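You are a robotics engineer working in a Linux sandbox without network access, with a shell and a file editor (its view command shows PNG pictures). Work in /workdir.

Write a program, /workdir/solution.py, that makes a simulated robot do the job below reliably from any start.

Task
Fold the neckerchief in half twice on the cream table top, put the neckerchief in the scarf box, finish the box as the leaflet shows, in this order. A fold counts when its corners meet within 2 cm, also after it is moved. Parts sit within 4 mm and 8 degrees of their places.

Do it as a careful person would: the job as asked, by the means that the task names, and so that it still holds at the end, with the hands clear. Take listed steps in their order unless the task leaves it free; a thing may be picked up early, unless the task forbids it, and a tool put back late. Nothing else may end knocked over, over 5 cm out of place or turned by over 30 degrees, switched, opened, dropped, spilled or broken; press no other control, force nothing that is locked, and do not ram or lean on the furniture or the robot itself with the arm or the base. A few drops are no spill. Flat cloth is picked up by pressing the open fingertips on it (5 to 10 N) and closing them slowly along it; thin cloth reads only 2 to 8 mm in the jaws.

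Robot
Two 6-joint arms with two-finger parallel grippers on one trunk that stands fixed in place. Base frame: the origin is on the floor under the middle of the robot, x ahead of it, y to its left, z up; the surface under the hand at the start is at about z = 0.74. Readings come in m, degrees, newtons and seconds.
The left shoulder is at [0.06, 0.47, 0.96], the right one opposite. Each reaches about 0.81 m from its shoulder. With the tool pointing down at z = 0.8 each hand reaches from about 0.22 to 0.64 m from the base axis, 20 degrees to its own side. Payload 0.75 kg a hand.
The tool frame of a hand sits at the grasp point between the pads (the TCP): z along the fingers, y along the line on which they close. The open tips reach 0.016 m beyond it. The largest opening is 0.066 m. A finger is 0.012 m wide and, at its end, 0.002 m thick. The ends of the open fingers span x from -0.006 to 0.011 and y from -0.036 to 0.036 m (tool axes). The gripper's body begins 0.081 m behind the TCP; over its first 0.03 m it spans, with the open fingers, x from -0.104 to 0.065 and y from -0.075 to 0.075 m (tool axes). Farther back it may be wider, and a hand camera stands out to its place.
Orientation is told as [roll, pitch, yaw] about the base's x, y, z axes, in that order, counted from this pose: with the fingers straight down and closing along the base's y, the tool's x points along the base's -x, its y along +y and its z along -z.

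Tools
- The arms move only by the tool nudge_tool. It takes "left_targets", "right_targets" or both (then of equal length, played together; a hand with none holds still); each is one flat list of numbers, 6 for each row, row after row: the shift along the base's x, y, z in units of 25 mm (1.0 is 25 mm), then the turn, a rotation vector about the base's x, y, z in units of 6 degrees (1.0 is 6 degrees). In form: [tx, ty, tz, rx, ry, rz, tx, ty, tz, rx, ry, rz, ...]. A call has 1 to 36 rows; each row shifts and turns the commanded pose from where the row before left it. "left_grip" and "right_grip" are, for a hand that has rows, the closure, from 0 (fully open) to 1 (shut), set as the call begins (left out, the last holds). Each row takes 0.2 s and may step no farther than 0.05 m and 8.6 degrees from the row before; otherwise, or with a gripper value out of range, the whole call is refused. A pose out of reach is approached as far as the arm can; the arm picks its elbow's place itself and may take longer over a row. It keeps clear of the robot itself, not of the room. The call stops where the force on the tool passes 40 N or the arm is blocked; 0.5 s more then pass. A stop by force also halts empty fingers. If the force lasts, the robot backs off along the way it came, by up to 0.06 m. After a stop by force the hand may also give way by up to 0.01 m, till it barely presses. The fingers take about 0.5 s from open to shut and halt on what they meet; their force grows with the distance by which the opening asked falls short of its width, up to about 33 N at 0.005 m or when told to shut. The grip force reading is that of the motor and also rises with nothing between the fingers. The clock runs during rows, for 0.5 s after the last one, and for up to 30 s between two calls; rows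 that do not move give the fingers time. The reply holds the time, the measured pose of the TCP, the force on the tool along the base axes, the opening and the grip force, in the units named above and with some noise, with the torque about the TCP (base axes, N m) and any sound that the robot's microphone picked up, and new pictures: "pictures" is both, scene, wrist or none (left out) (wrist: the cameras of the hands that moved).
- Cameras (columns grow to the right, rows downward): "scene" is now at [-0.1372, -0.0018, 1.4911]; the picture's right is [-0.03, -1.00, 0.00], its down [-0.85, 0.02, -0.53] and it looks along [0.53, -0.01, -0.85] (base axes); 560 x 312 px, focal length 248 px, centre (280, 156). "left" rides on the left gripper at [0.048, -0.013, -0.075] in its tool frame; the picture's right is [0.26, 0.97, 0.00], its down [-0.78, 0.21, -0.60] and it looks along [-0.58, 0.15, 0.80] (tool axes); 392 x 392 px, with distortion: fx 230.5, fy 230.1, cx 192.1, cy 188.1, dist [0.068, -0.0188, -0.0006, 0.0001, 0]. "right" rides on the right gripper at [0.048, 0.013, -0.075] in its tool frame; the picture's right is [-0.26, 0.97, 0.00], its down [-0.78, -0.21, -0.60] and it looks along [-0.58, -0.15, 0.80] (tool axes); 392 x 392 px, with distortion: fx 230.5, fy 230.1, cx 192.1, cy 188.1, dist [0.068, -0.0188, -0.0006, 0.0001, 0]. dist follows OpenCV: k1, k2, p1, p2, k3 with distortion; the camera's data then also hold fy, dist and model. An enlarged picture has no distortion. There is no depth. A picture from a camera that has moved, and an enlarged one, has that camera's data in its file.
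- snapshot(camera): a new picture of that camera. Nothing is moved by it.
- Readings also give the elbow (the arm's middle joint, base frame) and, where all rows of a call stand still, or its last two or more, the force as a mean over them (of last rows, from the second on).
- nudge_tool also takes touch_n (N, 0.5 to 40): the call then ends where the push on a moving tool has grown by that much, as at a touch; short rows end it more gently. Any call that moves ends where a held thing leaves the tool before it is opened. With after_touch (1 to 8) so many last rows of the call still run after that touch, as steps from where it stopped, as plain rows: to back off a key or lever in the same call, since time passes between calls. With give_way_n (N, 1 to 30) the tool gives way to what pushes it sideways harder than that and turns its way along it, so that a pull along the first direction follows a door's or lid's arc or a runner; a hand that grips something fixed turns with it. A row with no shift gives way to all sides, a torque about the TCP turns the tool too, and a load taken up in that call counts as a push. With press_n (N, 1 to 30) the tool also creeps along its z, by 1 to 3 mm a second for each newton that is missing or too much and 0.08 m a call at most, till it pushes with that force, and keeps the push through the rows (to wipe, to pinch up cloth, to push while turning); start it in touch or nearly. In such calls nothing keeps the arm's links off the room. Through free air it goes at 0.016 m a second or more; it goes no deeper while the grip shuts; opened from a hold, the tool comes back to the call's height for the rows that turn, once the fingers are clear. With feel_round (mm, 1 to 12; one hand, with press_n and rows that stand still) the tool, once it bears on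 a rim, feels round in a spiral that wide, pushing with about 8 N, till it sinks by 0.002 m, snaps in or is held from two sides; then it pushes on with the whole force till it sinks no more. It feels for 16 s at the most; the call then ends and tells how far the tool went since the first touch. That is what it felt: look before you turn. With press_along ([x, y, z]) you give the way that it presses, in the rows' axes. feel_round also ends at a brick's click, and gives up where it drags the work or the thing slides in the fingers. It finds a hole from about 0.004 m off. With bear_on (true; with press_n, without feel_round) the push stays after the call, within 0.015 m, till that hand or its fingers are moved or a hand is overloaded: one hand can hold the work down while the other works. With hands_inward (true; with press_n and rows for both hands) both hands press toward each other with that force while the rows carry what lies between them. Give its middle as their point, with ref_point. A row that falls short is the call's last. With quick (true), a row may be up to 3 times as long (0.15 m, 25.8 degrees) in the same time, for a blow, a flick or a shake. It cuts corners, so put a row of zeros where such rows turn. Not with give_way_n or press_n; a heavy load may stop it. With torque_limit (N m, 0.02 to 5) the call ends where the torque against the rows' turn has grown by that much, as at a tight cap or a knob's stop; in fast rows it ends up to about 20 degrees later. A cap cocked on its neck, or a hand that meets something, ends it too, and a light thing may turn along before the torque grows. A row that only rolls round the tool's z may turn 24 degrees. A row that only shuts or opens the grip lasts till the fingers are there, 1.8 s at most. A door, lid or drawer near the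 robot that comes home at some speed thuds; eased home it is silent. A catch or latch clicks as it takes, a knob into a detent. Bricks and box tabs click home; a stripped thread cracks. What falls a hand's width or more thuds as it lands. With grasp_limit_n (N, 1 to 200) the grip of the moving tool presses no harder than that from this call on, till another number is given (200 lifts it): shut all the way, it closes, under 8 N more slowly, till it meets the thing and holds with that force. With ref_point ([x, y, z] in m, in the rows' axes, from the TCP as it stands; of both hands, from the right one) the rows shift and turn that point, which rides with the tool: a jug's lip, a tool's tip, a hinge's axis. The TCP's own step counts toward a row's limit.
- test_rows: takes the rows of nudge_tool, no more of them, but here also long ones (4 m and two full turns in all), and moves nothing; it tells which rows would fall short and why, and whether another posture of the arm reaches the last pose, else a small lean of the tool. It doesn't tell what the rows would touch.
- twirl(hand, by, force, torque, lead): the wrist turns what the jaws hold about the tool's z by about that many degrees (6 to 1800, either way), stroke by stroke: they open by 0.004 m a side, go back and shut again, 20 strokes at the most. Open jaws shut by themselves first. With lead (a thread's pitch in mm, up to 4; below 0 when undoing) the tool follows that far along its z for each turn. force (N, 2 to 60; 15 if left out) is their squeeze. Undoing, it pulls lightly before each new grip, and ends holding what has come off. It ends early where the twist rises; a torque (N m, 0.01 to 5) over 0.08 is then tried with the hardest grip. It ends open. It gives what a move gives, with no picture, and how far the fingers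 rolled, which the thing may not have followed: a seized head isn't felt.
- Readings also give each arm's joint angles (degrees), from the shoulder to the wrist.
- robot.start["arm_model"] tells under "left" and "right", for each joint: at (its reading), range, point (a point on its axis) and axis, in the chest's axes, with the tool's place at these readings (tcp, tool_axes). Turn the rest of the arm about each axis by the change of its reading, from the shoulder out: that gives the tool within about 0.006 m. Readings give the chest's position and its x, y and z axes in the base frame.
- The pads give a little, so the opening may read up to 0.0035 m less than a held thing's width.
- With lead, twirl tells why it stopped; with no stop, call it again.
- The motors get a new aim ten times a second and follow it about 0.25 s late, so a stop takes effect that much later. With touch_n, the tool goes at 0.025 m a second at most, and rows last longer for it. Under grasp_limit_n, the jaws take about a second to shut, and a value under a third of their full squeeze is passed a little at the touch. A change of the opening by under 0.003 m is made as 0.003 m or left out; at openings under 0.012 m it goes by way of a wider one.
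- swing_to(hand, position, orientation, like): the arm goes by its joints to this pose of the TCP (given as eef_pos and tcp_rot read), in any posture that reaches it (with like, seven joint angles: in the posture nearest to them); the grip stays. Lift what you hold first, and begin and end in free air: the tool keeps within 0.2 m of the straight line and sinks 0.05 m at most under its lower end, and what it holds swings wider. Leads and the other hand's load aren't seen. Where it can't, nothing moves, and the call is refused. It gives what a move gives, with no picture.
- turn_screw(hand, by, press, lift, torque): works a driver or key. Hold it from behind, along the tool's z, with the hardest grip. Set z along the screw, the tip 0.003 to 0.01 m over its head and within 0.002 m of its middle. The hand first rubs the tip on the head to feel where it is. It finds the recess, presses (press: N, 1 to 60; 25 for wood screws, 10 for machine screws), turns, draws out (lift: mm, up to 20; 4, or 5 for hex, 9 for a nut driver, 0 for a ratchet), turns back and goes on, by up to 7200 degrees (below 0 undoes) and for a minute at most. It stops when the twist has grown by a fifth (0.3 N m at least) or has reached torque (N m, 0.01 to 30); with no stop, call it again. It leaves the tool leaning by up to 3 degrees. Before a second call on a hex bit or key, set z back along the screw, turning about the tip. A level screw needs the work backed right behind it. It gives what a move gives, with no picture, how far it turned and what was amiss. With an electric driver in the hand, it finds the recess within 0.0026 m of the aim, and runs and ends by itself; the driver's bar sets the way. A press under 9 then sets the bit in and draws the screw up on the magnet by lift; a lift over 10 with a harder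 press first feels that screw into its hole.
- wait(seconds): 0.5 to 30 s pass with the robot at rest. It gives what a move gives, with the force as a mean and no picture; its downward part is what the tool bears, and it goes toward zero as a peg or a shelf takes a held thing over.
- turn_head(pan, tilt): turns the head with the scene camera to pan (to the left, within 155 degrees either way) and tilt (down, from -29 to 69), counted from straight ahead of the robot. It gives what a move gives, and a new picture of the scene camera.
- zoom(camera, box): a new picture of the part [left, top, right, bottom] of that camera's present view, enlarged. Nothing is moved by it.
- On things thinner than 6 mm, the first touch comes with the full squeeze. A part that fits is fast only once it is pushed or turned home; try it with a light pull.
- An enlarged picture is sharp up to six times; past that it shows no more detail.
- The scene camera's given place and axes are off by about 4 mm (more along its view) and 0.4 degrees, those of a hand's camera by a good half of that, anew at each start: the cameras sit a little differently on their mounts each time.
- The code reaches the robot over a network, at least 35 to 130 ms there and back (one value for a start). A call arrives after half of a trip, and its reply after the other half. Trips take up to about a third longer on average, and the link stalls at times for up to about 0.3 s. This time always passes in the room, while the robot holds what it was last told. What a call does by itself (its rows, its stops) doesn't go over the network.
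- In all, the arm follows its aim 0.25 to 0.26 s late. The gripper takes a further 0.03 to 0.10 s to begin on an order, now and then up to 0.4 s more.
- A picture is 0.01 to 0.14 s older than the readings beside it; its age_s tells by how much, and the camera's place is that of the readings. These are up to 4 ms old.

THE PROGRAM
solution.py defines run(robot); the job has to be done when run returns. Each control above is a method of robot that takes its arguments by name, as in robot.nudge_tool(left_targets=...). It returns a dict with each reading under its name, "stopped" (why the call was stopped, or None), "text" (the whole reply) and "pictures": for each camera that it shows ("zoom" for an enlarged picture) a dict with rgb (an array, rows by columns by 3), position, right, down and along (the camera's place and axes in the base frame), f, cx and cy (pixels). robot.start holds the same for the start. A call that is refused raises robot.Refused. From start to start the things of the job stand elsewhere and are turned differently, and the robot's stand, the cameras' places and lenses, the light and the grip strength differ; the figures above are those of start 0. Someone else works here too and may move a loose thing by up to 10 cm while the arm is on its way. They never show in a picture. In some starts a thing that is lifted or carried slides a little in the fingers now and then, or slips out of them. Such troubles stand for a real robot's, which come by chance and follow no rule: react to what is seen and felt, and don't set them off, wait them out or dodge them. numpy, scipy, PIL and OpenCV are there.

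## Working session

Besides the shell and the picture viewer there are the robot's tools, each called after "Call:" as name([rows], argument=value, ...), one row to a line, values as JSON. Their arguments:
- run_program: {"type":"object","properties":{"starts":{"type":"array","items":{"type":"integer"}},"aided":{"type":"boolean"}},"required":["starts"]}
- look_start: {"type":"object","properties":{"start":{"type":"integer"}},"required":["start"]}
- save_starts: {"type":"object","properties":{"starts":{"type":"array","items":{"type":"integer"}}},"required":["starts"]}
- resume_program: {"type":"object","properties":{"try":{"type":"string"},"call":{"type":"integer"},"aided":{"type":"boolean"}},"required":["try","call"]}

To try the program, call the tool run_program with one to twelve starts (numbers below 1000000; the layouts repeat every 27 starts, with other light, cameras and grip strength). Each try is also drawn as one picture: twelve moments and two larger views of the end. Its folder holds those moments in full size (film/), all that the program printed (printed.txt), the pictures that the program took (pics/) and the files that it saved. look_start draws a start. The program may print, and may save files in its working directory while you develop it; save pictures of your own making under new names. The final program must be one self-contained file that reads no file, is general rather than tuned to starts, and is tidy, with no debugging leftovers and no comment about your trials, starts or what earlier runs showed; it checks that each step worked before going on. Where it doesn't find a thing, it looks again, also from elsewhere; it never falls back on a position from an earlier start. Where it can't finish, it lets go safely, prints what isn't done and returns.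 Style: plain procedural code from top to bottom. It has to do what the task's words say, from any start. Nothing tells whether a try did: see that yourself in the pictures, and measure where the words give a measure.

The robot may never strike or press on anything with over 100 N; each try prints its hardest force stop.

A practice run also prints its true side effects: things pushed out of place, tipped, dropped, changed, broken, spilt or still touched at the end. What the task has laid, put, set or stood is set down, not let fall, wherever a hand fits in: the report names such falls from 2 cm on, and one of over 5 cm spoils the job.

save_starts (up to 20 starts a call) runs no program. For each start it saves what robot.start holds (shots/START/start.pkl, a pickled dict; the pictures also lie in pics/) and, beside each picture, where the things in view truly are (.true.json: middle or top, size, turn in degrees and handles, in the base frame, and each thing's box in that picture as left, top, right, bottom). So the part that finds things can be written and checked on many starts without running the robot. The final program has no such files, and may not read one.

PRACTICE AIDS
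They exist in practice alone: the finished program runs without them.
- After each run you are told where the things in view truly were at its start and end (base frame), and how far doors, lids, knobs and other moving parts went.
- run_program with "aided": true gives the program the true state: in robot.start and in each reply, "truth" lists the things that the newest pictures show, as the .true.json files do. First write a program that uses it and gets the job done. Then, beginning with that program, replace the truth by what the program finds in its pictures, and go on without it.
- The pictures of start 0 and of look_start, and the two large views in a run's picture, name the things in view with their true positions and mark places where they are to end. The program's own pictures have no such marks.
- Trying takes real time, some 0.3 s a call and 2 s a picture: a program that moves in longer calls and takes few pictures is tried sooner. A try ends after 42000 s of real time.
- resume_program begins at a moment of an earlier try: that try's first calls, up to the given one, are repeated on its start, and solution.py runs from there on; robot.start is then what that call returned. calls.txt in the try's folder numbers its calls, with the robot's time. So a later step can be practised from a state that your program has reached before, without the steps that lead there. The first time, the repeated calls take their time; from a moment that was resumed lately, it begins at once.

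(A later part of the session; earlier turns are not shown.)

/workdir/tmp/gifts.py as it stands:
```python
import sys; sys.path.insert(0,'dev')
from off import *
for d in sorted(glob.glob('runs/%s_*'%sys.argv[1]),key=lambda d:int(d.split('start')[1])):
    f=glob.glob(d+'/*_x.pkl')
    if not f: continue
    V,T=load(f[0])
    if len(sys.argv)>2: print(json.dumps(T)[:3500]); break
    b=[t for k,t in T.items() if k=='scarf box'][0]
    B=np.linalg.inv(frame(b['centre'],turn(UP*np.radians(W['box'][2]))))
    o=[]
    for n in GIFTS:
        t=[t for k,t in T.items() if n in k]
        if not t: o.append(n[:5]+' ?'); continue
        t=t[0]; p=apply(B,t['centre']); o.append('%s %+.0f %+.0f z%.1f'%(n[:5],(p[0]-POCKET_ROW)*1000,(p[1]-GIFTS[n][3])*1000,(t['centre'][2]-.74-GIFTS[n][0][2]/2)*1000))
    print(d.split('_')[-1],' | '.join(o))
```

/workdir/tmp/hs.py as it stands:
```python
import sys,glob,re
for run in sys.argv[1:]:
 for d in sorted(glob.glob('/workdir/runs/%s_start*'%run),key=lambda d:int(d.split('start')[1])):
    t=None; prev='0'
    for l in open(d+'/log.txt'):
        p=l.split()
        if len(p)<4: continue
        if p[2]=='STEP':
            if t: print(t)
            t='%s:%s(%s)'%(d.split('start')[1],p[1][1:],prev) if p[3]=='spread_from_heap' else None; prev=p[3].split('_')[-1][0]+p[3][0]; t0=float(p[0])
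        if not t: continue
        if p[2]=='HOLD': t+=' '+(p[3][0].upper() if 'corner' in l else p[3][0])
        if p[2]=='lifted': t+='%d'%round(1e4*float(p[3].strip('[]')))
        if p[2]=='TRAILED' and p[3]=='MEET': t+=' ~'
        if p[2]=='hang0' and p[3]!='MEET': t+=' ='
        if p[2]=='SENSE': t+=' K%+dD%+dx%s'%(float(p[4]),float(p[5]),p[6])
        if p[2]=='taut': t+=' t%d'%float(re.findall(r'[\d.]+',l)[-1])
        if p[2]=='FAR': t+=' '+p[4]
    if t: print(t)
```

```bash
cd /workdir; cat > tmp/f20.py <<'E'
import sys,glob,re,numpy as np
def cs(l): return np.array([float(x) for x in l.split('[')[1].split(']')[0].split()])
rows=[]
for run in sys.argv[1:]:
 for d in sorted(glob.glob('/workdir/runs/%s_start*'%run)):
    t=None
    for l in open(d+'/log.txt'):
        p=l.split()
        if len(p)<4: continue
        if p[2]=='STEP' and p[3]=='second_fold': t=run+'_'+d.split('start')[1]+p[1]; st=None; continue
        if t is None: continue
        if p[2]=='step': t+=' s%.1f/b%.1f'%(cs(l).sum(),cs(l)[0]); st=cs(l).sum()
        if p[2]=='pinched': t+=' '+' '.join(h[0].upper()+'%d'%(float(x)*1e4) for h,x in re.findall(r"'(\w+)', ([\d.e-]+)",l))
        if p[2]=='bar': t+=' (%s)'%','.join('%d'%(float(x)*1e4) for x in l.split('[')[-1].split(']')[0].split(',')) if '(' not in t else ''
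        if p[2]=='STATE' and p[3]=='MEET': rows.append((st if st is not None else -9,t+' -> '+p[-1])); t=None
for r in sorted(rows): print(r[1])
E
python3 tmp/f20.py 126; python3 tmp/f20.py 118 119 122 123 124 125 | awk '{n=split($0,a," "); s=""; for(i=2;i<=n;i++){ if(a[i]~/^s/) s=a[i]; if(a[i]~/^R/) r=a[i]}; printf "%s %s %s | ", s, r, a[n]}'
```

```text
126_127#562 s-3.9/b1.1 s-4.3/b-5.8 s-3.7/b-2.7 -> 391
126_127#225 s-2.5/b-2.0 R25 L45 (20,20) -> 227
126_127#496 s-3.8/b-0.8 s-4.5/b-4.0 s-2.4/b-5.4 -> 392
126_119#467 s-1.0/b-0.5 R36 L103 (23,28) -> 15
126_124#273 s-1.1/b0.4 s-1.4/b-3.9 s-0.9/b-0.4 R17 -> 367
126_121#306 s-1.0/b0.0 s-1.1/b-3.1 s-0.9/b-1.4 R27 L34 (31,16) -> 173
126_124#322 s-0.8/b-0.8 R46 L40 (36,26) -> 62
126_121#261 s-1.1/b1.4 s-2.5/b-6.5 s-0.4/b1.1 -> 393
126_125#407 s0.0/b-1.0 R19 -> 376
126_120#245 s0.2/b-0.3 R20 L37 (37,20) -> 13
126_123#471 s-0.5/b0.5 s-0.2/b-3.2 s0.5/b0.0 R0 -> 390
126_126#297 s0.9/b0.9 R22 L100 (30,19) -> 21
126_125#266 s1.2/b0.2 R28 L31 (28,22) -> 45
126_125#430 s7.2/b1.7 R5 -> 369
s-3.7/b-6.7  397 | s-3.5/b-4.0  397 | s-0.5/b-2.5 R0 376 | s0.4/b-0.1 R18 368 | s1.1/b0.6 R0 384 | s1.3/b-0.2 R18 376 | s1.3/b-1.7 R26 352 | s2.0/b-1.0 R38 332 | s2.1/b2.1 R22 20 | s2.1/b-0.4 R25 49 | s2.2/b2.7 R26 23 | s2.3/b0.8 R21 13 | s2.4/b-0.1 R0 388 | s2.5/b-0.0 R22 17 | s2.5/b0.0 R15 76 | s2.5/b3.0 R22 47 | s2.6/b-0.4 R19 359 | s2.7/b3.2 R22 15 | s2.7/b2.7 R36 25 | s2.8/b-0.2 R26 30 | s2.8/b0.8 R28 18 | s3.0/b1.0 R20 20 | s3.1/b2.1 R19 374 | s3.1/b2.6 R31 20 | s3.4/b-1.1 R21 19 | s3.5/b-2.0 R30 21 | s3.6/b3.1 R14 372 | s3.6/b0.1 R17 33 | s3.6/b2.1 R23 29 | s3.7/b-0.8 R27 21 | s3.7/b-0.8 R28 48 | s3.8/b1.3 R22 15 | s3.9/b1.4 R25 45 | s4.1/b1.1 R0 384 | s4.2/b1.7 R50 36 | s4.2/b0.7 R28 16 | s4.2/b3.2 R21 14 | s4.2/b-1.3 R28 21 | s4.3/b1.3 R22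 21 | s4.5/b2.0 R17 31 | s4.6/b2.6 R22 35 | s4.6/b1.1 R18 31 | s4.7/b-0.8 R19 375 | s4.8/b-0.7 R22 12 | s4.8/b0.3 R22 16 | s4.8/b2.3 R23 33 | s4.9/b3.9 R22 26 | s5.1/b0.6 R42 21 | s5.2/b0.7 R20 22 | s5.3/b1.8 R22 26 | s5.3/b1.3 R40 30 | s5.3/b1.8 R19 22 | s5.3/b1.3 R22 35 | s5.5/b0.0 R21 16 | s5.8/b1.8 R30 20 | s6.2/b1.7 R23 23 | s6.2/b1.8 R19 34 | s6.6/b1.6 R22 18 | s6.9/b0.9 R22 33 | s7.1/b1.6 R22 12 | s7.5/b2.0 R20 16 | s7.8/b-0.2 R11 384 | s8.0/b3.0 R18 27 | s8.6/b-0.9 R18 368 | s9.0/b0.5 R32 35 | s9.2/b0.2 R22 18 | 
```

```bash
cd /workdir; cat tmp/xs.py; python3 tmp/xs.py 126; python3 tmp/hs.py 126 | cut -c1-260
```

```text
import sys; sys.path.insert(0,'/workdir/dev')
from off import *
import off
ims=[]
for run in sys.argv[1:]:
 for d in sorted(glob.glob('/workdir/runs/%s_start*'%run)):
    r=run+'_'+d.split('start')[1]; a=None; st=None
    for l in open(d+'/log.txt'):
        p=l.split()
        if len(p)<4: continue
        if p[2]=='RELEASE': a='x'
        if p[2]=='AWAY': a='^'
        if p[2]=='STATE' and p[3]=='MEET': st=p[1][1:]
        if p[2]=='STEP':
            if a and p[3]=='spread_from_heap':
                v,Tr=load(near(r,st,'state')); lo=np.array((.15,cloth_middle()-.27)); hi=np.array((.69,cloth_middle()+.27))
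                plan=cloth_plan(v,lo,hi); cs=find_corners(plan,.5)
                im=draw_corners(v,plan,cs,Tr,.6)
                cv2.putText(im,'%s:%s %s %.2f'%(r[4:],st,a,share_covered(plan)),(2,12),0,.42,(0,0,0),1); ims.append(im)
            a=None
montage('tmp/a.png',ims,6,1)
118:142(0) R23 ~ l20 = ~ ~ l22 = ~ ~ L20 = ~ L27 ~ L23 = ~ R32 ~ r68 = ~ R21 t295 K+1D+1x0 --
118:381(ff) R23 ~ L20 = ~ L18 t299 K+1D+1x0 x
119:155(0) R24 ~ L22 = ~ L22 t300 K+1D+1x0 x
119:275(es) L24 ~ r26 = ~ R24 t298 K+1D+1x0 x
120:147(0) R17 ~ l20 = ~ L20 t336 K+1D+1x1 --
121:165(0) R22 ~ L23 = ~ L23 t300 K+1D+1x0 --
121:386(fs) L18 ~ r25 = ~ R23 t299 K+1D+1x0 --
122:176(0) R23 ~ l23 = ~ L23 t301 K+1D+1x0 --
122:306(ff) L23 ~ r21 = ~ R28 ~ r0 ~ r0 ~ r18 = ~ R23 t300 K+1D+1x0 -T
123:112(0) r22 ~ l22 = ~ R22 = ~ L21 t300 K+1D+1x0 x
123:191(hs) L22 ~ r50 = ~ R32 ~ r33 = ~ R22 t328 t339 K-1D+1x0 x
123:304(hs) R22 ~ l22 = ~ L21 t291 t306 K-1D+1x0 x
124:141(0) r26 ~ l20 = ~ R23 = ~ ~ L23 = ~ R23 t302 K+1D+1x0 --
124:377(fs) L0
124:398(hs) L23 ~ R23 = ~ R20 t344 K+1D+1x0 --
124:493(ff) R23 ~ L23 = ~ R23 t335 t337 K-1D+1x0 x2030106
125:137(0) r22 ~ l0 ~ L24 = ~ R24 t301 K+1D+1x0 --
125:319(fs) L24 ~ R24 = ~ R24 t301 K+1D+1x0 --
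125:453(fs) L22 ~ R22 = ~ R24 t343 K+1D+1x0 --
126:169(0) r22 ~ l22 = ~ R22 = ~ L ~ L22 = ~ R22 t298 K+1D+1x0 --
127:136(0) R20 ~ l25 = ~ L22 t300 K+1D+1x0 --
127:292(fs) L43 ~ ~ r22 = ~ R30 ~ ~ R20 = ~ L20 t286 t302 K-1D+1x0 x
127:406(hs) L22 ~ r22 = ~ R22 t303 K+1D+1x0 --
128:157(0) R23 ~ l42 = ~ L21 t304 K+1D+1x0 x
128:220(hs) L21 ~ r21 = ~ R23 t298 K+1D+1x0 -T
128:303(es) L19 ~ r21 = ~ R21 t336 K+1D+1x0 --
129:177(0) R20 ~ l23 = ~ L23 t300 K+1D+1x0 -T
129:243(hs) R23 ~ L20 = ~ R35 ~ R23 = ~ R35 ~ R23 = ~ R23 t300 K+1D+1x0 x
129:379(hs) R31 ~ ~ ~ l105 ~ L23 = ~ ~ r20 = ~ R23 t301 K+1D+1x0 x2012127
```

View /workdir/tmp/a.png

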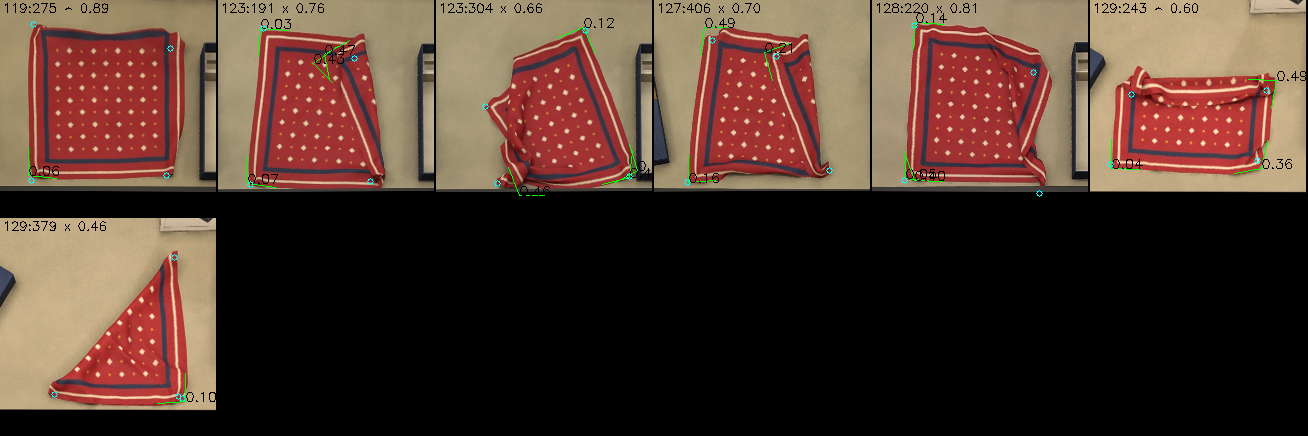

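```bash
cd /workdir; python3 tmp/hs.py 124 125 126 | grep -E " K[+-]" | python3 -c "
import sys,re,collections
C=collections.defaultdict(list)
for l in sys.stdin:
    m=re.search(r'(K\S+) (\S+)',l)
    if not m: continue
    r=m.group(2)[:2]; r='+' if r=='--' else 'T' if 'T' in r else 'x'
    n=l.count('='); C[m.group(1)].append(r); C['n%d'%min(n,2)].append(r)
    h=re.findall(r' ([LRlr])\d+',l); C['last'+h[-1]].append(r)
    if n==1 and len(h)==3: C[''.join(h)].append(r)
    t=int(re.findall(r' t(\d+)',l)[-1]); C['t%s'%('long' if t>320 else 'short')].append(r)
for k in sorted(C): print(k,dict(collections.Counter(C[k])))
"; python3 tmp/hs.py 124 125 | grep "K-1\|D-1" | cut -c1-150; sed -n '/^def glide/,/^def settle/p;/^def play/,/^def glide/p' dev/p1_core.py | head -70
```

```text
K+1D+1x0 {'x': 20, 'T': 11, '+': 33}
K+1D+1x1 {'x': 2, '+': 5}
K-1D+1x0 {'+': 4, 'x': 12}
K-1D+1x1 {'x': 2}
LRL {'T': 1, 'x': 1, '+': 1}
LRR {'+': 6, 'x': 2}
LrR {'x': 4, '+': 7, 'T': 2}
RLL {'x': 3, '+': 3}
RLR {'+': 2, 'x': 1}
RlL {'T': 3, '+': 8, 'x': 3}
lastL {'x': 17, '+': 17, 'T': 6}
lastR {'+': 25, 'x': 19, 'T': 5}
n1 {'x': 14, '+': 30, 'T': 7}
n2 {'x': 22, 'T': 4, '+': 12}
rLR {'+': 2, 'T': 1}
tlong {'+': 14, 'x': 10, 'T': 1}
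tshort {'x': 26, 'T': 10, '+': 28}
67:216(hs) R21 ~ L21 = ~ L21 t328 t336 K-1D+1x0 --
74:524(hs) L13 ~ R20 = ~ R23 t331 t329 K-1D+1x0 --
76:196(hs) L22 ~ r31 = ~ R25 ~ R22 = ~ R22 t289 t299 K-1D+1x0 x x x
81:148(0) r26 ~ l0 ~ l22 = ~ R22 = ~ L22 t336 t337 K-1D+1x0 x x x
81:269(hs) L22 ~ R22 = ~ R22 t294 t302 K-1D+1x0 x x x
82:406(fs) R22 ~ ~ l26 = ~ = ~ L22 t290 t351 K-1D+1x0 x x x
82:498(hs) R22 ~ ~ ~ l22 = ~ L22 t281 t294 K-1D+1x0 x x x
86:370(fs) R22 ~ l45 = ~ L26 ~ l19 = ~ L22 t332 t331 K-1D+1x1 x x x
110:283(fs) L26 ~ ~ r125 ~ R128 ~ r22 = ~ = ~ ~ R22 = ~ L22 t330 t332 K-1D+1x0 --
112:110(0) L20 ~ R20 = ~ L0 ~ l28 = ~ L20 t331 t335 K-1D+1x0 --
113:368(fs) L26 ~ ~ r19 = ~ R22 t298 t343 K-1D+1x0 x
115:133(0) r22 ~ l22 = ~ R22 = ~ = ~ ~ l22 = ~ L22 t335 t338 K-1D+1x1 x
115:252(hs) L20 ~ R18 = ~ R30 ~ r23 = ~ R23 t333 t341 K-1D+1x0 x
116:189(hs) r22 ~ l22 = ~ R22 = ~ = ~ ~ L22 = ~ L22 t290 t298 K-1D+1x0 x
def play(postures, rest=0, grips=None, **options):
    """Takes the arms through true joint angles, one set a row, and then rests for some rows."""
    rows = {}
    for hand, path in postures.items():
        poses = [chain(hand, q - W[hand]["offsets"])[0] for q in path]
        poses.insert(0, chain(hand, read_joints(hand))[0])
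        poses[0][:3, 3] = read_pose(hand)[:3, 3]
        rows[hand] = [np.r_[B[:3, 3] - A[:3, 3], turn_of(B[:3, :3] @ A[:3, :3].T)] for A, B in zip(poses, poses[1:])]
        rows[hand] += [np.zeros(6)] * rest
    count = len(next(iter(rows.values())))
    calls = -(-count // 36)
    for k, part in enumerate(np.array_split(np.arange(count), calls)):
        chosen = {key: value for key, value in options.items() if key != "pictures" or k == calls - 1}
        reply = nudge({hand: [steps[i] for i in part] for hand, steps in rows.items()}, grips, **chosen)
        if reply["stopped"]:
            break
    return reply


def posture(hand):
    return read_joints(hand) + W[hand]["offsets"]


def glide(paths, step=0.03, swivel=7.0, **options):
def glide(paths, step=0.03, swivel=7.0, **options):
    """Moves each hand along straight lines through its list of poses; the hands keep time."""
    now = {hand: pose(hand) for hand in paths}
    postures = {hand: [posture(hand)] for hand in paths}
    for goals in zip(*paths.values()):
        gaps = [gap(now[hand], goal) for hand, goal in zip(paths, goals)]
        count = int(np.ceil(max(max(d / step, a / swivel, 0.01) for d, a in gaps)))
        for hand, goal in zip(paths, goals):
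            for i in range(1, count + 1):
                q = solve_arm(hand, between(now[hand], goal, i / count), postures[hand][-1], margin=-3.0)
                if q is None:
                    raise Trouble(f"the {hand} arm cannot follow its path")
                postures[hand].append(q)
            now[hand] = goal
    return play({hand: path[1:] for hand, path in postures.items()}, **options)


def swing(goals, step=0.04, **options):
    """Moves the hands by their joints to these poses, never lower on the way than at the lower end."""
    ends = {}
    for hand, goal in goals.items():
        ends[hand] = solve_arm(hand, goal, margin=0.0)
        if ends[hand] is None:
            raise Trouble(f"the {hand} arm cannot reach {np.round(goal[:3, 3], 2)}")
    t = np.linspace(0, 1, 25)[:, None]
    count = 1
    for hand, end in ends.items():
        poses = [chain(hand, q)[0] for q in posture(hand) * (1 - t) + end * t]
        pace = max(max(d / step, a / 7.5) for d, a in map(gap, poses, poses[1:]))
        count = max(count, int(np.ceil(pace * (12 if options.get("quick") else 24))))
    postures = {}
    for hand, end in ends.items():
        t = np.linspace(0, 1, count + 1)[1:, None]
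        floor = min(pose(hand)[2, 3], goals[hand][2, 3])
        postures[hand] = []
        for q in posture(hand) * (1 - t) + end * t:
            T = W[hand]["base"] @ chain(hand, q)[0]
            raised = solve_arm(hand, shifted(T, UP * (floor - T[2, 3])), q, -3.0) if T[2, 3] < floor else None
            postures[hand].append(q if raised is None else raised)
    return play(postures, **options)


def cross_wrist(hand, pitch):
    """Bends the wrist through its straight position to this angle, while the fingertips keep their place."""
    q = posture(hand)
    place = apply(chain(hand, q)[0], [0, 0, TIP]) + 0.01 * UP
```

```bash
cd /workdir; sed -n '1,/^def play/p;/^def cross_wrist/,$p' dev/p1_core.py
```

```text
"""Folds the neckerchief twice, packs it and five small gifts into the scarf box, and puts the lid on.

All lengths are in metres in the base frame and all angles in degrees, joint angles (radians) apart.
"""
import cv2
import numpy as np
from scipy.ndimage import map_coordinates
from scipy.optimize import least_squares
from scipy.spatial import ConvexHull
from scipy.spatial.transform import Rotation

HANDS = ("left", "right")
SIDE = {"left": 1, "right": -1}
OTHER = {"left": "right", "right": "left"}
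JOINTS = [0, 1, 3, 4, 5, 6]                 # the third of the seven readings is no joint
UP = np.array([0.0, 0.0, 1.0])
FINGERS_DOWN = np.diag([-1.0, 1.0, -1.0])
TIP = 0.016                                 # fingertips beyond the TCP
JAWS = 0.066                                # widest opening

W = {}                                      # the robot, its last reply and all that has been measured


class Trouble(Exception):
    """A step that cannot be finished."""


# ---------------------------------------------------------------- geometry

def unit(v):
    v = np.asarray(v, float)
    return v / max(np.linalg.norm(v), 1e-12)


def dist(a, b):
    return float(np.linalg.norm(np.asarray(a, float) - np.asarray(b, float)))


def wrap(angle, period=360.0):
    return (angle + period / 2) % period - period / 2


def heading(angle):
    return np.array([np.cos(np.radians(angle)), np.sin(np.radians(angle))])


def bearing(v):
    return float(np.degrees(np.arctan2(v[1], v[0])))


def turn(rotvec):
    return cv2.Rodrigues(np.asarray(rotvec, float))[0]


def turn_of(matrix):
    return Rotation.from_matrix(matrix).as_rotvec()


def frame(position, rotation=None):
    T = np.eye(4)
    T[:3, 3] = position
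    if rotation is not None:
        T[:3, :3] = rotation
    return T


def apply(T, points):
    return np.asarray(points, float) @ T[:3, :3].T + T[:3, 3]


def shifted(T, by):
    return frame(T[:3, 3] + by, T[:3, :3])


def above(xy, height):
    """The point that lies `height` over the table at xy."""
    return np.array([xy[0], xy[1], W["table"] + height])


def flat_frame(place, height=0.0):
    """The frame of a thing that lies level at place = (x, y, yaw)."""
    return frame(above(place, height), turn(UP * np.radians(place[2])))


def tool_pose(point, yaw, lean=0.0, toward=None, depth=TIP):
    """The TCP pose that has the point `depth` along the fingers at `point`.

    The jaws close across the direction `yaw`; the fingers lean by `lean` toward the direction `toward`.
    """
    axis = np.append(heading((yaw if toward is None else toward) - 90), 0)
    R = turn(axis * np.radians(lean)) @ turn(UP * np.radians(yaw)) @ FINGERS_DOWN
    return frame(np.asarray(point, float) - depth * R[:, 2], R)


def between(A, B, t):
    R = turn(t * turn_of(B[:3, :3] @ A[:3, :3].T)) @ A[:3, :3]
    return frame(A[:3, 3] * (1 - t) + B[:3, 3] * t, R)


def gap(A, B):
    """The distance and the angle between two poses."""
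    return dist(A[:3, 3], B[:3, 3]), float(np.degrees(np.linalg.norm(turn_of(B[:3, :3] @ A[:3, :3].T))))


# ---------------------------------------------------------------- the arms

def load_arms(start):
    chest = np.array(start["chest position"])
    for hand in HANDS:
        model = start["arm_model"][hand]
        W[hand] = {
            "at": np.radians(model["at"])[JOINTS],
            "range": np.radians(model["range"])[JOINTS],
            "axes": np.array([unit(model["axis"][j]) for j in JOINTS]),
            "points": np.array(model["point"])[JOINTS] + chest,
            "tool": frame(model["tcp"] + chest, Rotation.from_matrix(np.array(model["tool_axes"]).T).as_matrix()),
            "offsets": np.zeros(6),         # true joint angles minus their readings
            "base": np.eye(4),              # true place of the whole arm, from its given one
            "mount": np.eye(4),             # true place of the hand's camera, from its given one
        }


def chain(hand, q):
    """The tool pose at the joint angles q, with each joint's axis and a point on it."""
    arm, T, axes, points = W[hand], np.eye(4), [], []
    for axis, point, angle in zip(arm["axes"], arm["points"], q - arm["at"]):
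        axes.append(T[:3, :3] @ axis)
        points.append(apply(T, point))
        R = turn(axis * angle)
        T = T @ frame(point - R @ point, R)
    return T @ arm["tool"], np.array(axes), np.array(points)


def shoulder(hand):
    return W[hand]["points"][1]


def outward(hand, point):
    """The direction from the hand's shoulder to a point."""
    return bearing(np.asarray(point)[:2] - shoulder(hand)[:2])


def solve_arm(hand, goal, seed=None, margin=3.0):
    """True joint angles, elbow up, that give the pose; None if the arm cannot take it."""
    goal, (_, top, elbow, _, wrist, _) = np.linalg.inv(W[hand]["base"]) @ goal, W[hand]["points"]
    if dist(goal[:3, 3] - 0.2 * goal[:3, 2], top) > dist(top, elbow) + dist(elbow, wrist):
        return None
    if seed is None:
        waist = np.radians(outward(hand, goal[:3, 3] - 0.2 * goal[:3, 2])) * W[hand]["axes"][0][2]
        q = np.array([waist, 0.3, 1.4, 0.0, 1.2, 0.0])
        T, axes, _ = chain(hand, q)
        x = turn(np.cross(goal[:3, 2], T[:3, 2])) @ goal[:3, 0]
        q[5] = np.arctan2(np.cross(T[:3, 0], x) @ axes[5], T[:3, 0] @ x)
    else:
        q = np.array(seed)
    for _ in range(40):
        T, axes, points = chain(hand, q)
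        error = np.r_[goal[:3, 3] - T[:3, 3], 0.2 * turn_of(goal[:3, :3] @ T[:3, :3].T)]
        if np.linalg.norm(error) < 2e-5:
            break
        J = np.vstack([np.cross(axes, T[:3, 3] - points).T, 0.2 * axes.T])
        step = np.linalg.solve(J.T @ J + 1e-5 * np.eye(6), J.T @ error)
        q += step * min(1.0, 0.3 / np.abs(step).max())
    else:
        return None
    if seed is None:
        q[5] = wrap(q[5], 2 * np.pi)
    low, high = W[hand]["range"].T
    room = np.radians(margin)
    if (q < low + room).any() or (q > high - room).any():
        return None
    if q[2] < np.radians(20) + room or q[2] > np.radians(155):
        return None                         # stretched or folded up
    if margin >= 0 and (q[4] < np.radians(12) or abs(q[3]) > np.radians(100)):
        return None                         # close to a wrist flip
    return q


def reaches(hand, *poses, margin=3.0):
    """Whether the arm can pass through these poses, one after the other."""
    q = None
    for T in poses:
        q = solve_arm(hand, T, q, margin)
        if q is None:
            return False
    return True


def read_joints(hand, reply=None):
    return np.radians((reply or W["reply"])[hand + "_joint angles"])[JOINTS]


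def read_pose(hand, reply=None):
    reply = reply or W["reply"]
    R = Rotation.from_euler("xyz", reply[hand + "_tcp_rot"], degrees=True).as_matrix()
    return frame(reply[hand + "_eef_pos"], R @ FINGERS_DOWN)


def correction(hand, q, errors):
    """What takes a pose as read at the joint readings q to the true one."""
    return errors["base"] @ chain(hand, q + errors["offsets"])[0] @ np.linalg.inv(chain(hand, q)[0])


def pose(hand):
    """The true pose of the TCP."""
    return correction(hand, read_joints(hand), W[hand]) @ read_pose(hand)


def tips(hand):
    return apply(pose(hand), [0, 0, TIP])


def yaw_of(hand):
    """The yaw that the hand has once its lean is taken out, within half a turn of the way from its shoulder."""
    R = pose(hand)[:3, :3]
    R = turn(unit(np.cross(R[:, 2], -UP)) * np.arccos(np.clip(-R[2, 2], -1, 1))) @ R
    out = outward(hand, tips(hand))
    return out + wrap(bearing(-R[:, 0]) - out)


def opening(hand):
    return W["reply"][hand + "_grip_width"]


# ---------------------------------------------------------------- moving

def nudge(rows, grips=None, **options):
    """One call of nudge_tool. rows: for each hand (n, 6) steps in metres and radians; grips: openings."""
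    scale = np.array([1 / 0.025] * 3 + [np.degrees(1) / 6] * 3)
    for hand, steps in rows.items():
        options[hand + "_targets"] = (np.asarray(steps, float) * scale).ravel().tolist()
    for hand, width in (grips or {}).items():
        options[hand + "_grip"] = float(np.clip(1 - width / JAWS, 0, 1))
    W["reply"] = W["robot"].nudge_tool(**options)
    return W["reply"]


def still(hands, count=1, grips=None, **options):
    return nudge({hand: np.zeros((count, 6)) for hand in hands}, grips, **options)


def play(postures, rest=0, grips=None, **options):
def cross_wrist(hand, pitch):
    """Bends the wrist through its straight position to this angle, while the fingertips keep their place."""
    q = posture(hand)
    place = apply(chain(hand, q)[0], [0, 0, TIP]) + 0.01 * UP
    q[4] = np.radians(pitch)
    for _ in range(10):
        T, axes, points = chain(hand, q)
        tip = apply(T, [0, 0, TIP])
        q[:3] += np.linalg.solve(np.cross(axes[:3], tip - points[:3]).T, place - tip)
    q -= W[hand]["offsets"]
    T = chain(hand, q)[0]
    angles = Rotation.from_matrix(T[:3, :3] @ FINGERS_DOWN).as_euler("xyz", degrees=True)
    W["reply"] = W["robot"].swing_to(hand=hand, position=T[:3, 3].tolist(), orientation=angles.tolist(),
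                                     like=np.insert(np.degrees(q), 2, 0).tolist())


def uncross_wrists(hands):
    for hand in hands:
        if posture(hand)[4] < 0:
            cross_wrist(hand, 25)


def settle(goals, within=0.002, tries=3, **options):
    """Corrects what sag and friction have left between the hands and their goals."""
    for _ in range(tries):
        off = [hand for hand in goals if gap(pose(hand), goals[hand])[0] > within]
        if not off:
            break
        glide({hand: [goals[hand]] for hand in off}, step=0.01, rest=1, **options)


def rest_pose(hand):
    return tool_pose(shoulder(hand) + [0.24, 0.2 * SIDE[hand], 0.06], 0)


def park(*hands, **options):
    """Takes the hands up and out to the sides, where they hide nothing from the head camera."""
    hands = [hand for hand in hands if gap(pose(hand), rest_pose(hand))[0] > 0.03]
    low = {hand: [shifted(pose(hand), UP * (W["table"] + 0.13 - tips(hand)[2]))]
           for hand in hands if tips(hand)[2] < W["table"] + 0.11}
    low = {hand: path for hand, path in low.items() if reaches(hand, pose(hand), *path, margin=-3.0)}
    if low:
        glide(low)
    uncross_wrists(hands)
    if hands:
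        swing({hand: rest_pose(hand) for hand in hands}, quick=True, **options)


# ---------------------------------------------------------------- the cameras

def given_frame(picture):
    axes = np.stack([picture["right"], picture["down"], picture["along"]], 1)
    return frame(picture["position"], Rotation.from_matrix(axes).as_matrix())


def view_of(picture, camera):
    """A picture together with the true place of its camera."""
    view = {"rgb": picture["rgb"], "camera": camera, "given": given_frame(picture), "dist": picture.get("dist"),
            "f": np.array([picture["f"], picture.get("fy", picture["f"])]),
            "centre": np.array([picture["cx"], picture["cy"]])}
    if camera != "scene":
        view["q"] = read_joints(camera)
        view["tool"] = pose(camera)
        view["opening"] = opening(camera)
    view["T"] = camera_frame(view, W[camera])
    return view


def camera_frame(view, errors):
    T = view["given"] @ errors["mount"]
    return T if view["camera"] == "scene" else correction(view["camera"], view["q"], errors) @ T


def distort(view, xy):
    if view["dist"] is None:
        return xy
    k1, k2, p1, p2, k3 = view["dist"]
    x, y = xy[..., 0], xy[..., 1]
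    r = np.minimum(x * x + y * y, 2.5)
    gain = 1 + k1 * r + k2 * r ** 2 + k3 * r ** 3
    return np.stack([x * gain + 2 * p1 * x * y + p2 * (r + 2 * x * x),
                     y * gain + p1 * (r + 2 * y * y) + 2 * p2 * x * y], -1)


def project(view, points, T=None):
    """Pixel coordinates of points; the middle of the first pixel is (0.5, 0.5)."""
    T = view["T"] if T is None else T
    local = (np.asarray(points, float) - T[:3, 3]) @ T[:3, :3]
    return distort(view, local[..., :2] / np.maximum(local[..., 2:], 1e-3)) * view["f"] + view["centre"]


def rays(view, pixels):
    seen = (np.asarray(pixels, float) - view["centre"]) / view["f"]
    xy = seen.copy()
    for _ in range(6):
        xy += seen - distort(view, xy)
    return np.concatenate([xy, np.ones_like(xy[..., :1])], -1) @ view["T"][:3, :3].T


def on_level(view, pixels, height):
    """Where the rays through these pixels pass at `height` over the table."""
    way, eye = rays(view, pixels), view["T"][:3, 3]
    return eye + way * ((W["table"] + height - eye[2]) / np.minimum(way[..., 2:], -1e-3))


def sample(image, pixels):
    return map_coordinates(image, [pixels[..., 1] - 0.5, pixels[..., 0] - 0.5], order=1, mode="nearest")


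def in_picture(view, pixels, border=1):
    rows, columns = view["rgb"].shape[:2]
    return ((pixels > border) & (pixels < np.array([columns, rows]) - border)).all(-1)


def look():
    W["overview"] = view_of(W["robot"].snapshot(camera="scene")["pictures"]["scene"], "scene")
    return W["overview"]


def look_at(points, border=0.02):
    """An enlarged picture from the head camera that shows these points and a border round them."""
    wide = W["overview"]
    points = np.atleast_2d(points)
    pixels = project(wide, np.vstack([points + d for d in np.vstack([np.eye(3), -np.eye(3)]) * border]))
    size = np.array(wide["rgb"].shape[1::-1])
    half = size / 2 * np.clip((np.ptp(pixels, axis=0) / size).max(), 1 / 6, 0.9)
    middle = np.clip((pixels.min(0) + pixels.max(0)) / 2, half, size - half)
    box = np.round(np.r_[middle - half, middle + half]).astype(int).tolist()
    return view_of(W["robot"].zoom(camera="scene", box=box)["pictures"]["zoom"], "scene")


def hand_view(hand):
    """The picture that came with the last reply, or a new one."""
    pictures = W["reply"]["pictures"]
    return view_of((pictures if hand in pictures else W["robot"].snapshot(camera=hand)["pictures"])[hand], hand)


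def plan_of(view, low, high, height, cell):
    """The picture redrawn from above at `height` over the table: rows go with x, columns with y."""
    x, y = np.meshgrid(np.arange(low[0], high[0], cell), np.arange(low[1], high[1], cell), indexing="ij")
    pixels = project(view, np.stack([x, y, np.full_like(x, W["table"] + height)], -1))
    where = (pixels - 0.5).astype(np.float32)
    return cv2.remap(view["rgb"], where[..., 0], where[..., 1], cv2.INTER_LINEAR), in_picture(view, pixels)


def learn_tint(view):
    """Notes the colour of the cream table top in this camera: colours are told relative to it."""
    rgb, seen = plan_of(view, (0.25, -0.6), (0.7, 0.6), 0.0, 0.005)
    colours = rgb[seen].astype(float)
    light = colours[:, 1] > 0.7 * np.percentile(colours[:, 1], 90)
    W[view["camera"]]["tint"] = np.median(colours[light], 0)


def colour(view, rgb=None, blur=0.8):
    """Redness, blueness and lightness (logarithms; the table top has zero of each)."""
    rgb = cv2.GaussianBlur((view["rgb"] if rgb is None else rgb).astype(np.float32), (0, 0), blur)
    tint = W[view["camera"]]["tint"]
    r, g, b = np.moveaxis(np.log(rgb / tint + 0.04), -1, 0) - np.log(1.04)
    return r - g, b - g, np.maximum(np.maximum(r, g), b)


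def navy(view, rgb=None):
    red, blue, light = colour(view, rgb)
    return (blue - red > 0.4) & (red < 0.05) & (blue > 0.25) & (light < -0.1)
```

```bash
cd /workdir; python3 tmp/gifts.py 126 | cut -c1-220; grep -A70 "MARK lid" runs/126_start128/log.txt | grep -v "sink\|quick" | cut -c1-130 | tail -22
```

```text
start118 scent +2 -3 z8.0 | cedar +1 -3 z3.5 | ring  +1 -2 z4.0 | guest +0 -3 z4.0 | lip b -3 -2 z3.5
start119 scent +0 -0 z8.0 | cedar +0 -1 z3.5 | ring  +0 -1 z4.0 | guest -1 -1 z4.0 | lip b -2 -2 z3.5
start120 scent +2 -2 z8.0 | cedar +0 -3 z3.5 | ring  -1 -4 z4.0 | guest -1 -3 z4.0 | lip b -2 -2 z3.5
start121 scent +3 -2 z8.0 | cedar +0 -3 z3.5 | ring  -0 -3 z4.0 | guest -3 -3 z4.0 | lip b -3 -3 z3.5
start122 scent -0 +2 z8.0 | cedar -1 +1 z3.5 | ring  -1 +1 z4.0 | guest -0 +1 z4.0 | lip b +1 -1 z3.5
start123 scent +1 +0 z8.0 | cedar -0 -0 z3.5 | ring  +0 +1 z4.0 | guest +0 +2 z4.0 | lip b +1 +1 z3.5
start124 scent +1 +0 z8.0 | cedar +1 +0 z3.5 | ring  +0 -0 z4.0 | guest +0 -0 z4.0 | lip b -0 -2 z3.5
start125 scent +2 -3 z8.0 | cedar +1 -4 z3.5 | ring  -0 -4 z4.0 | guest -1 -3 z4.0 | lip b -3 -3 z3.5
start126 scent +2 -4 z8.0 | cedar +0 -3 z3.5 | ring  -0 -2 z4.0 | guest -0 -2 z4.0 | lip b -2 -3 z3.5
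start127 scent +2 -1 z8.0 | cedar +1 -2 z3.5 | ring  +0 -2 z4.0 | guest -0 -2 z4.0 | lip b -1 -2 z3.5
start128 scent +0 +0 z8.0 | cedar +1 +1 z3.5 | ring  +1 +1 z4.0 | guest +1 +1 z4.0 | lip b +1 +0 z3.5
start129 scent +2 -3 z8.0 | cedar +1 -2 z3.5 | ring  +1 -3 z4.0 | guest -0 -2 z4.0 | lip b -3 -3 z3.5
1348 #833 set down [-0.451  0.223  4.371]
1356 #844 fit_lid scene 150 0.28 [-0.    0.    3.15] [-1.151  0.631  0.01 ]
1356 #844 lid [0.364 0.006 0.741] [-0. -0.]
1366 #848 fit_lid right 81 0.41 [-1.139  0.054 -0.245] [-2.056  1.04   2.544]
1373 #853 knot 0.0265 28.9
1373 #854 !! nudge_tool stopped in row 9 (right hand): the held thing left the tool; the commanded pose is now the measured one []
1380 #863 fit_lid scene 150 0.14 [-9.432 -0.478 -2.34 ] [-1.465 -0.904  3.086]
1380 #863 lid [ 0.37  -0.069  0.764] [ 0.668 -9.377]
1389 #864 fit_lid right 72 0.24 [-0.109 -0.073 -0.079] [-1.13   1.398  0.59 ]
1395 #868 knot 0.0265 29.2
1397 #869 fit_lid right 41 0.22 [-1.528 -0.15   0.546] [ 0.448 -1.826  2.885]
1404 #875 set down [-0.533  2.19   4.425]
1412 #888 fit_lid scene 148 0.44 [-0.001  0.     2.76 ] [-5.819  0.881  0.014]
1412 #888 lid [0.354 0.001 0.741] [-0.    -0.001]
1424 #892 fit_lid right 80 0.37 [-1.416  0.063 -0.311] [-2.478  1.266  3.133]
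1433 #899 knot 0.0265 28.9
1438 #900 fit_lid right 39 0.20 [-0.456  0.022 -0.079] [-0.384 -2.811  4.752]
1445 #906 over [-1.501 -0.148 43.478] [-0.123  0.388 -0.579] [-1.3, -1.5, 0.2] 0.0265
1457 #918 sunk [ 0.967  0.682 22.376] [ 0.014 -0.306  0.081] [0.8, -0.1, 3.5] 0.0265
1463 #929 fit_lid scene 129 0.17 [-0.039  0.116  1.426] [ 8.619 -3.146 -2.759]
1463 #929 lid [ 0.399 -0.29   0.758] [-0.116 -0.038]
1463 #929 DONE close_box cpu 108
```

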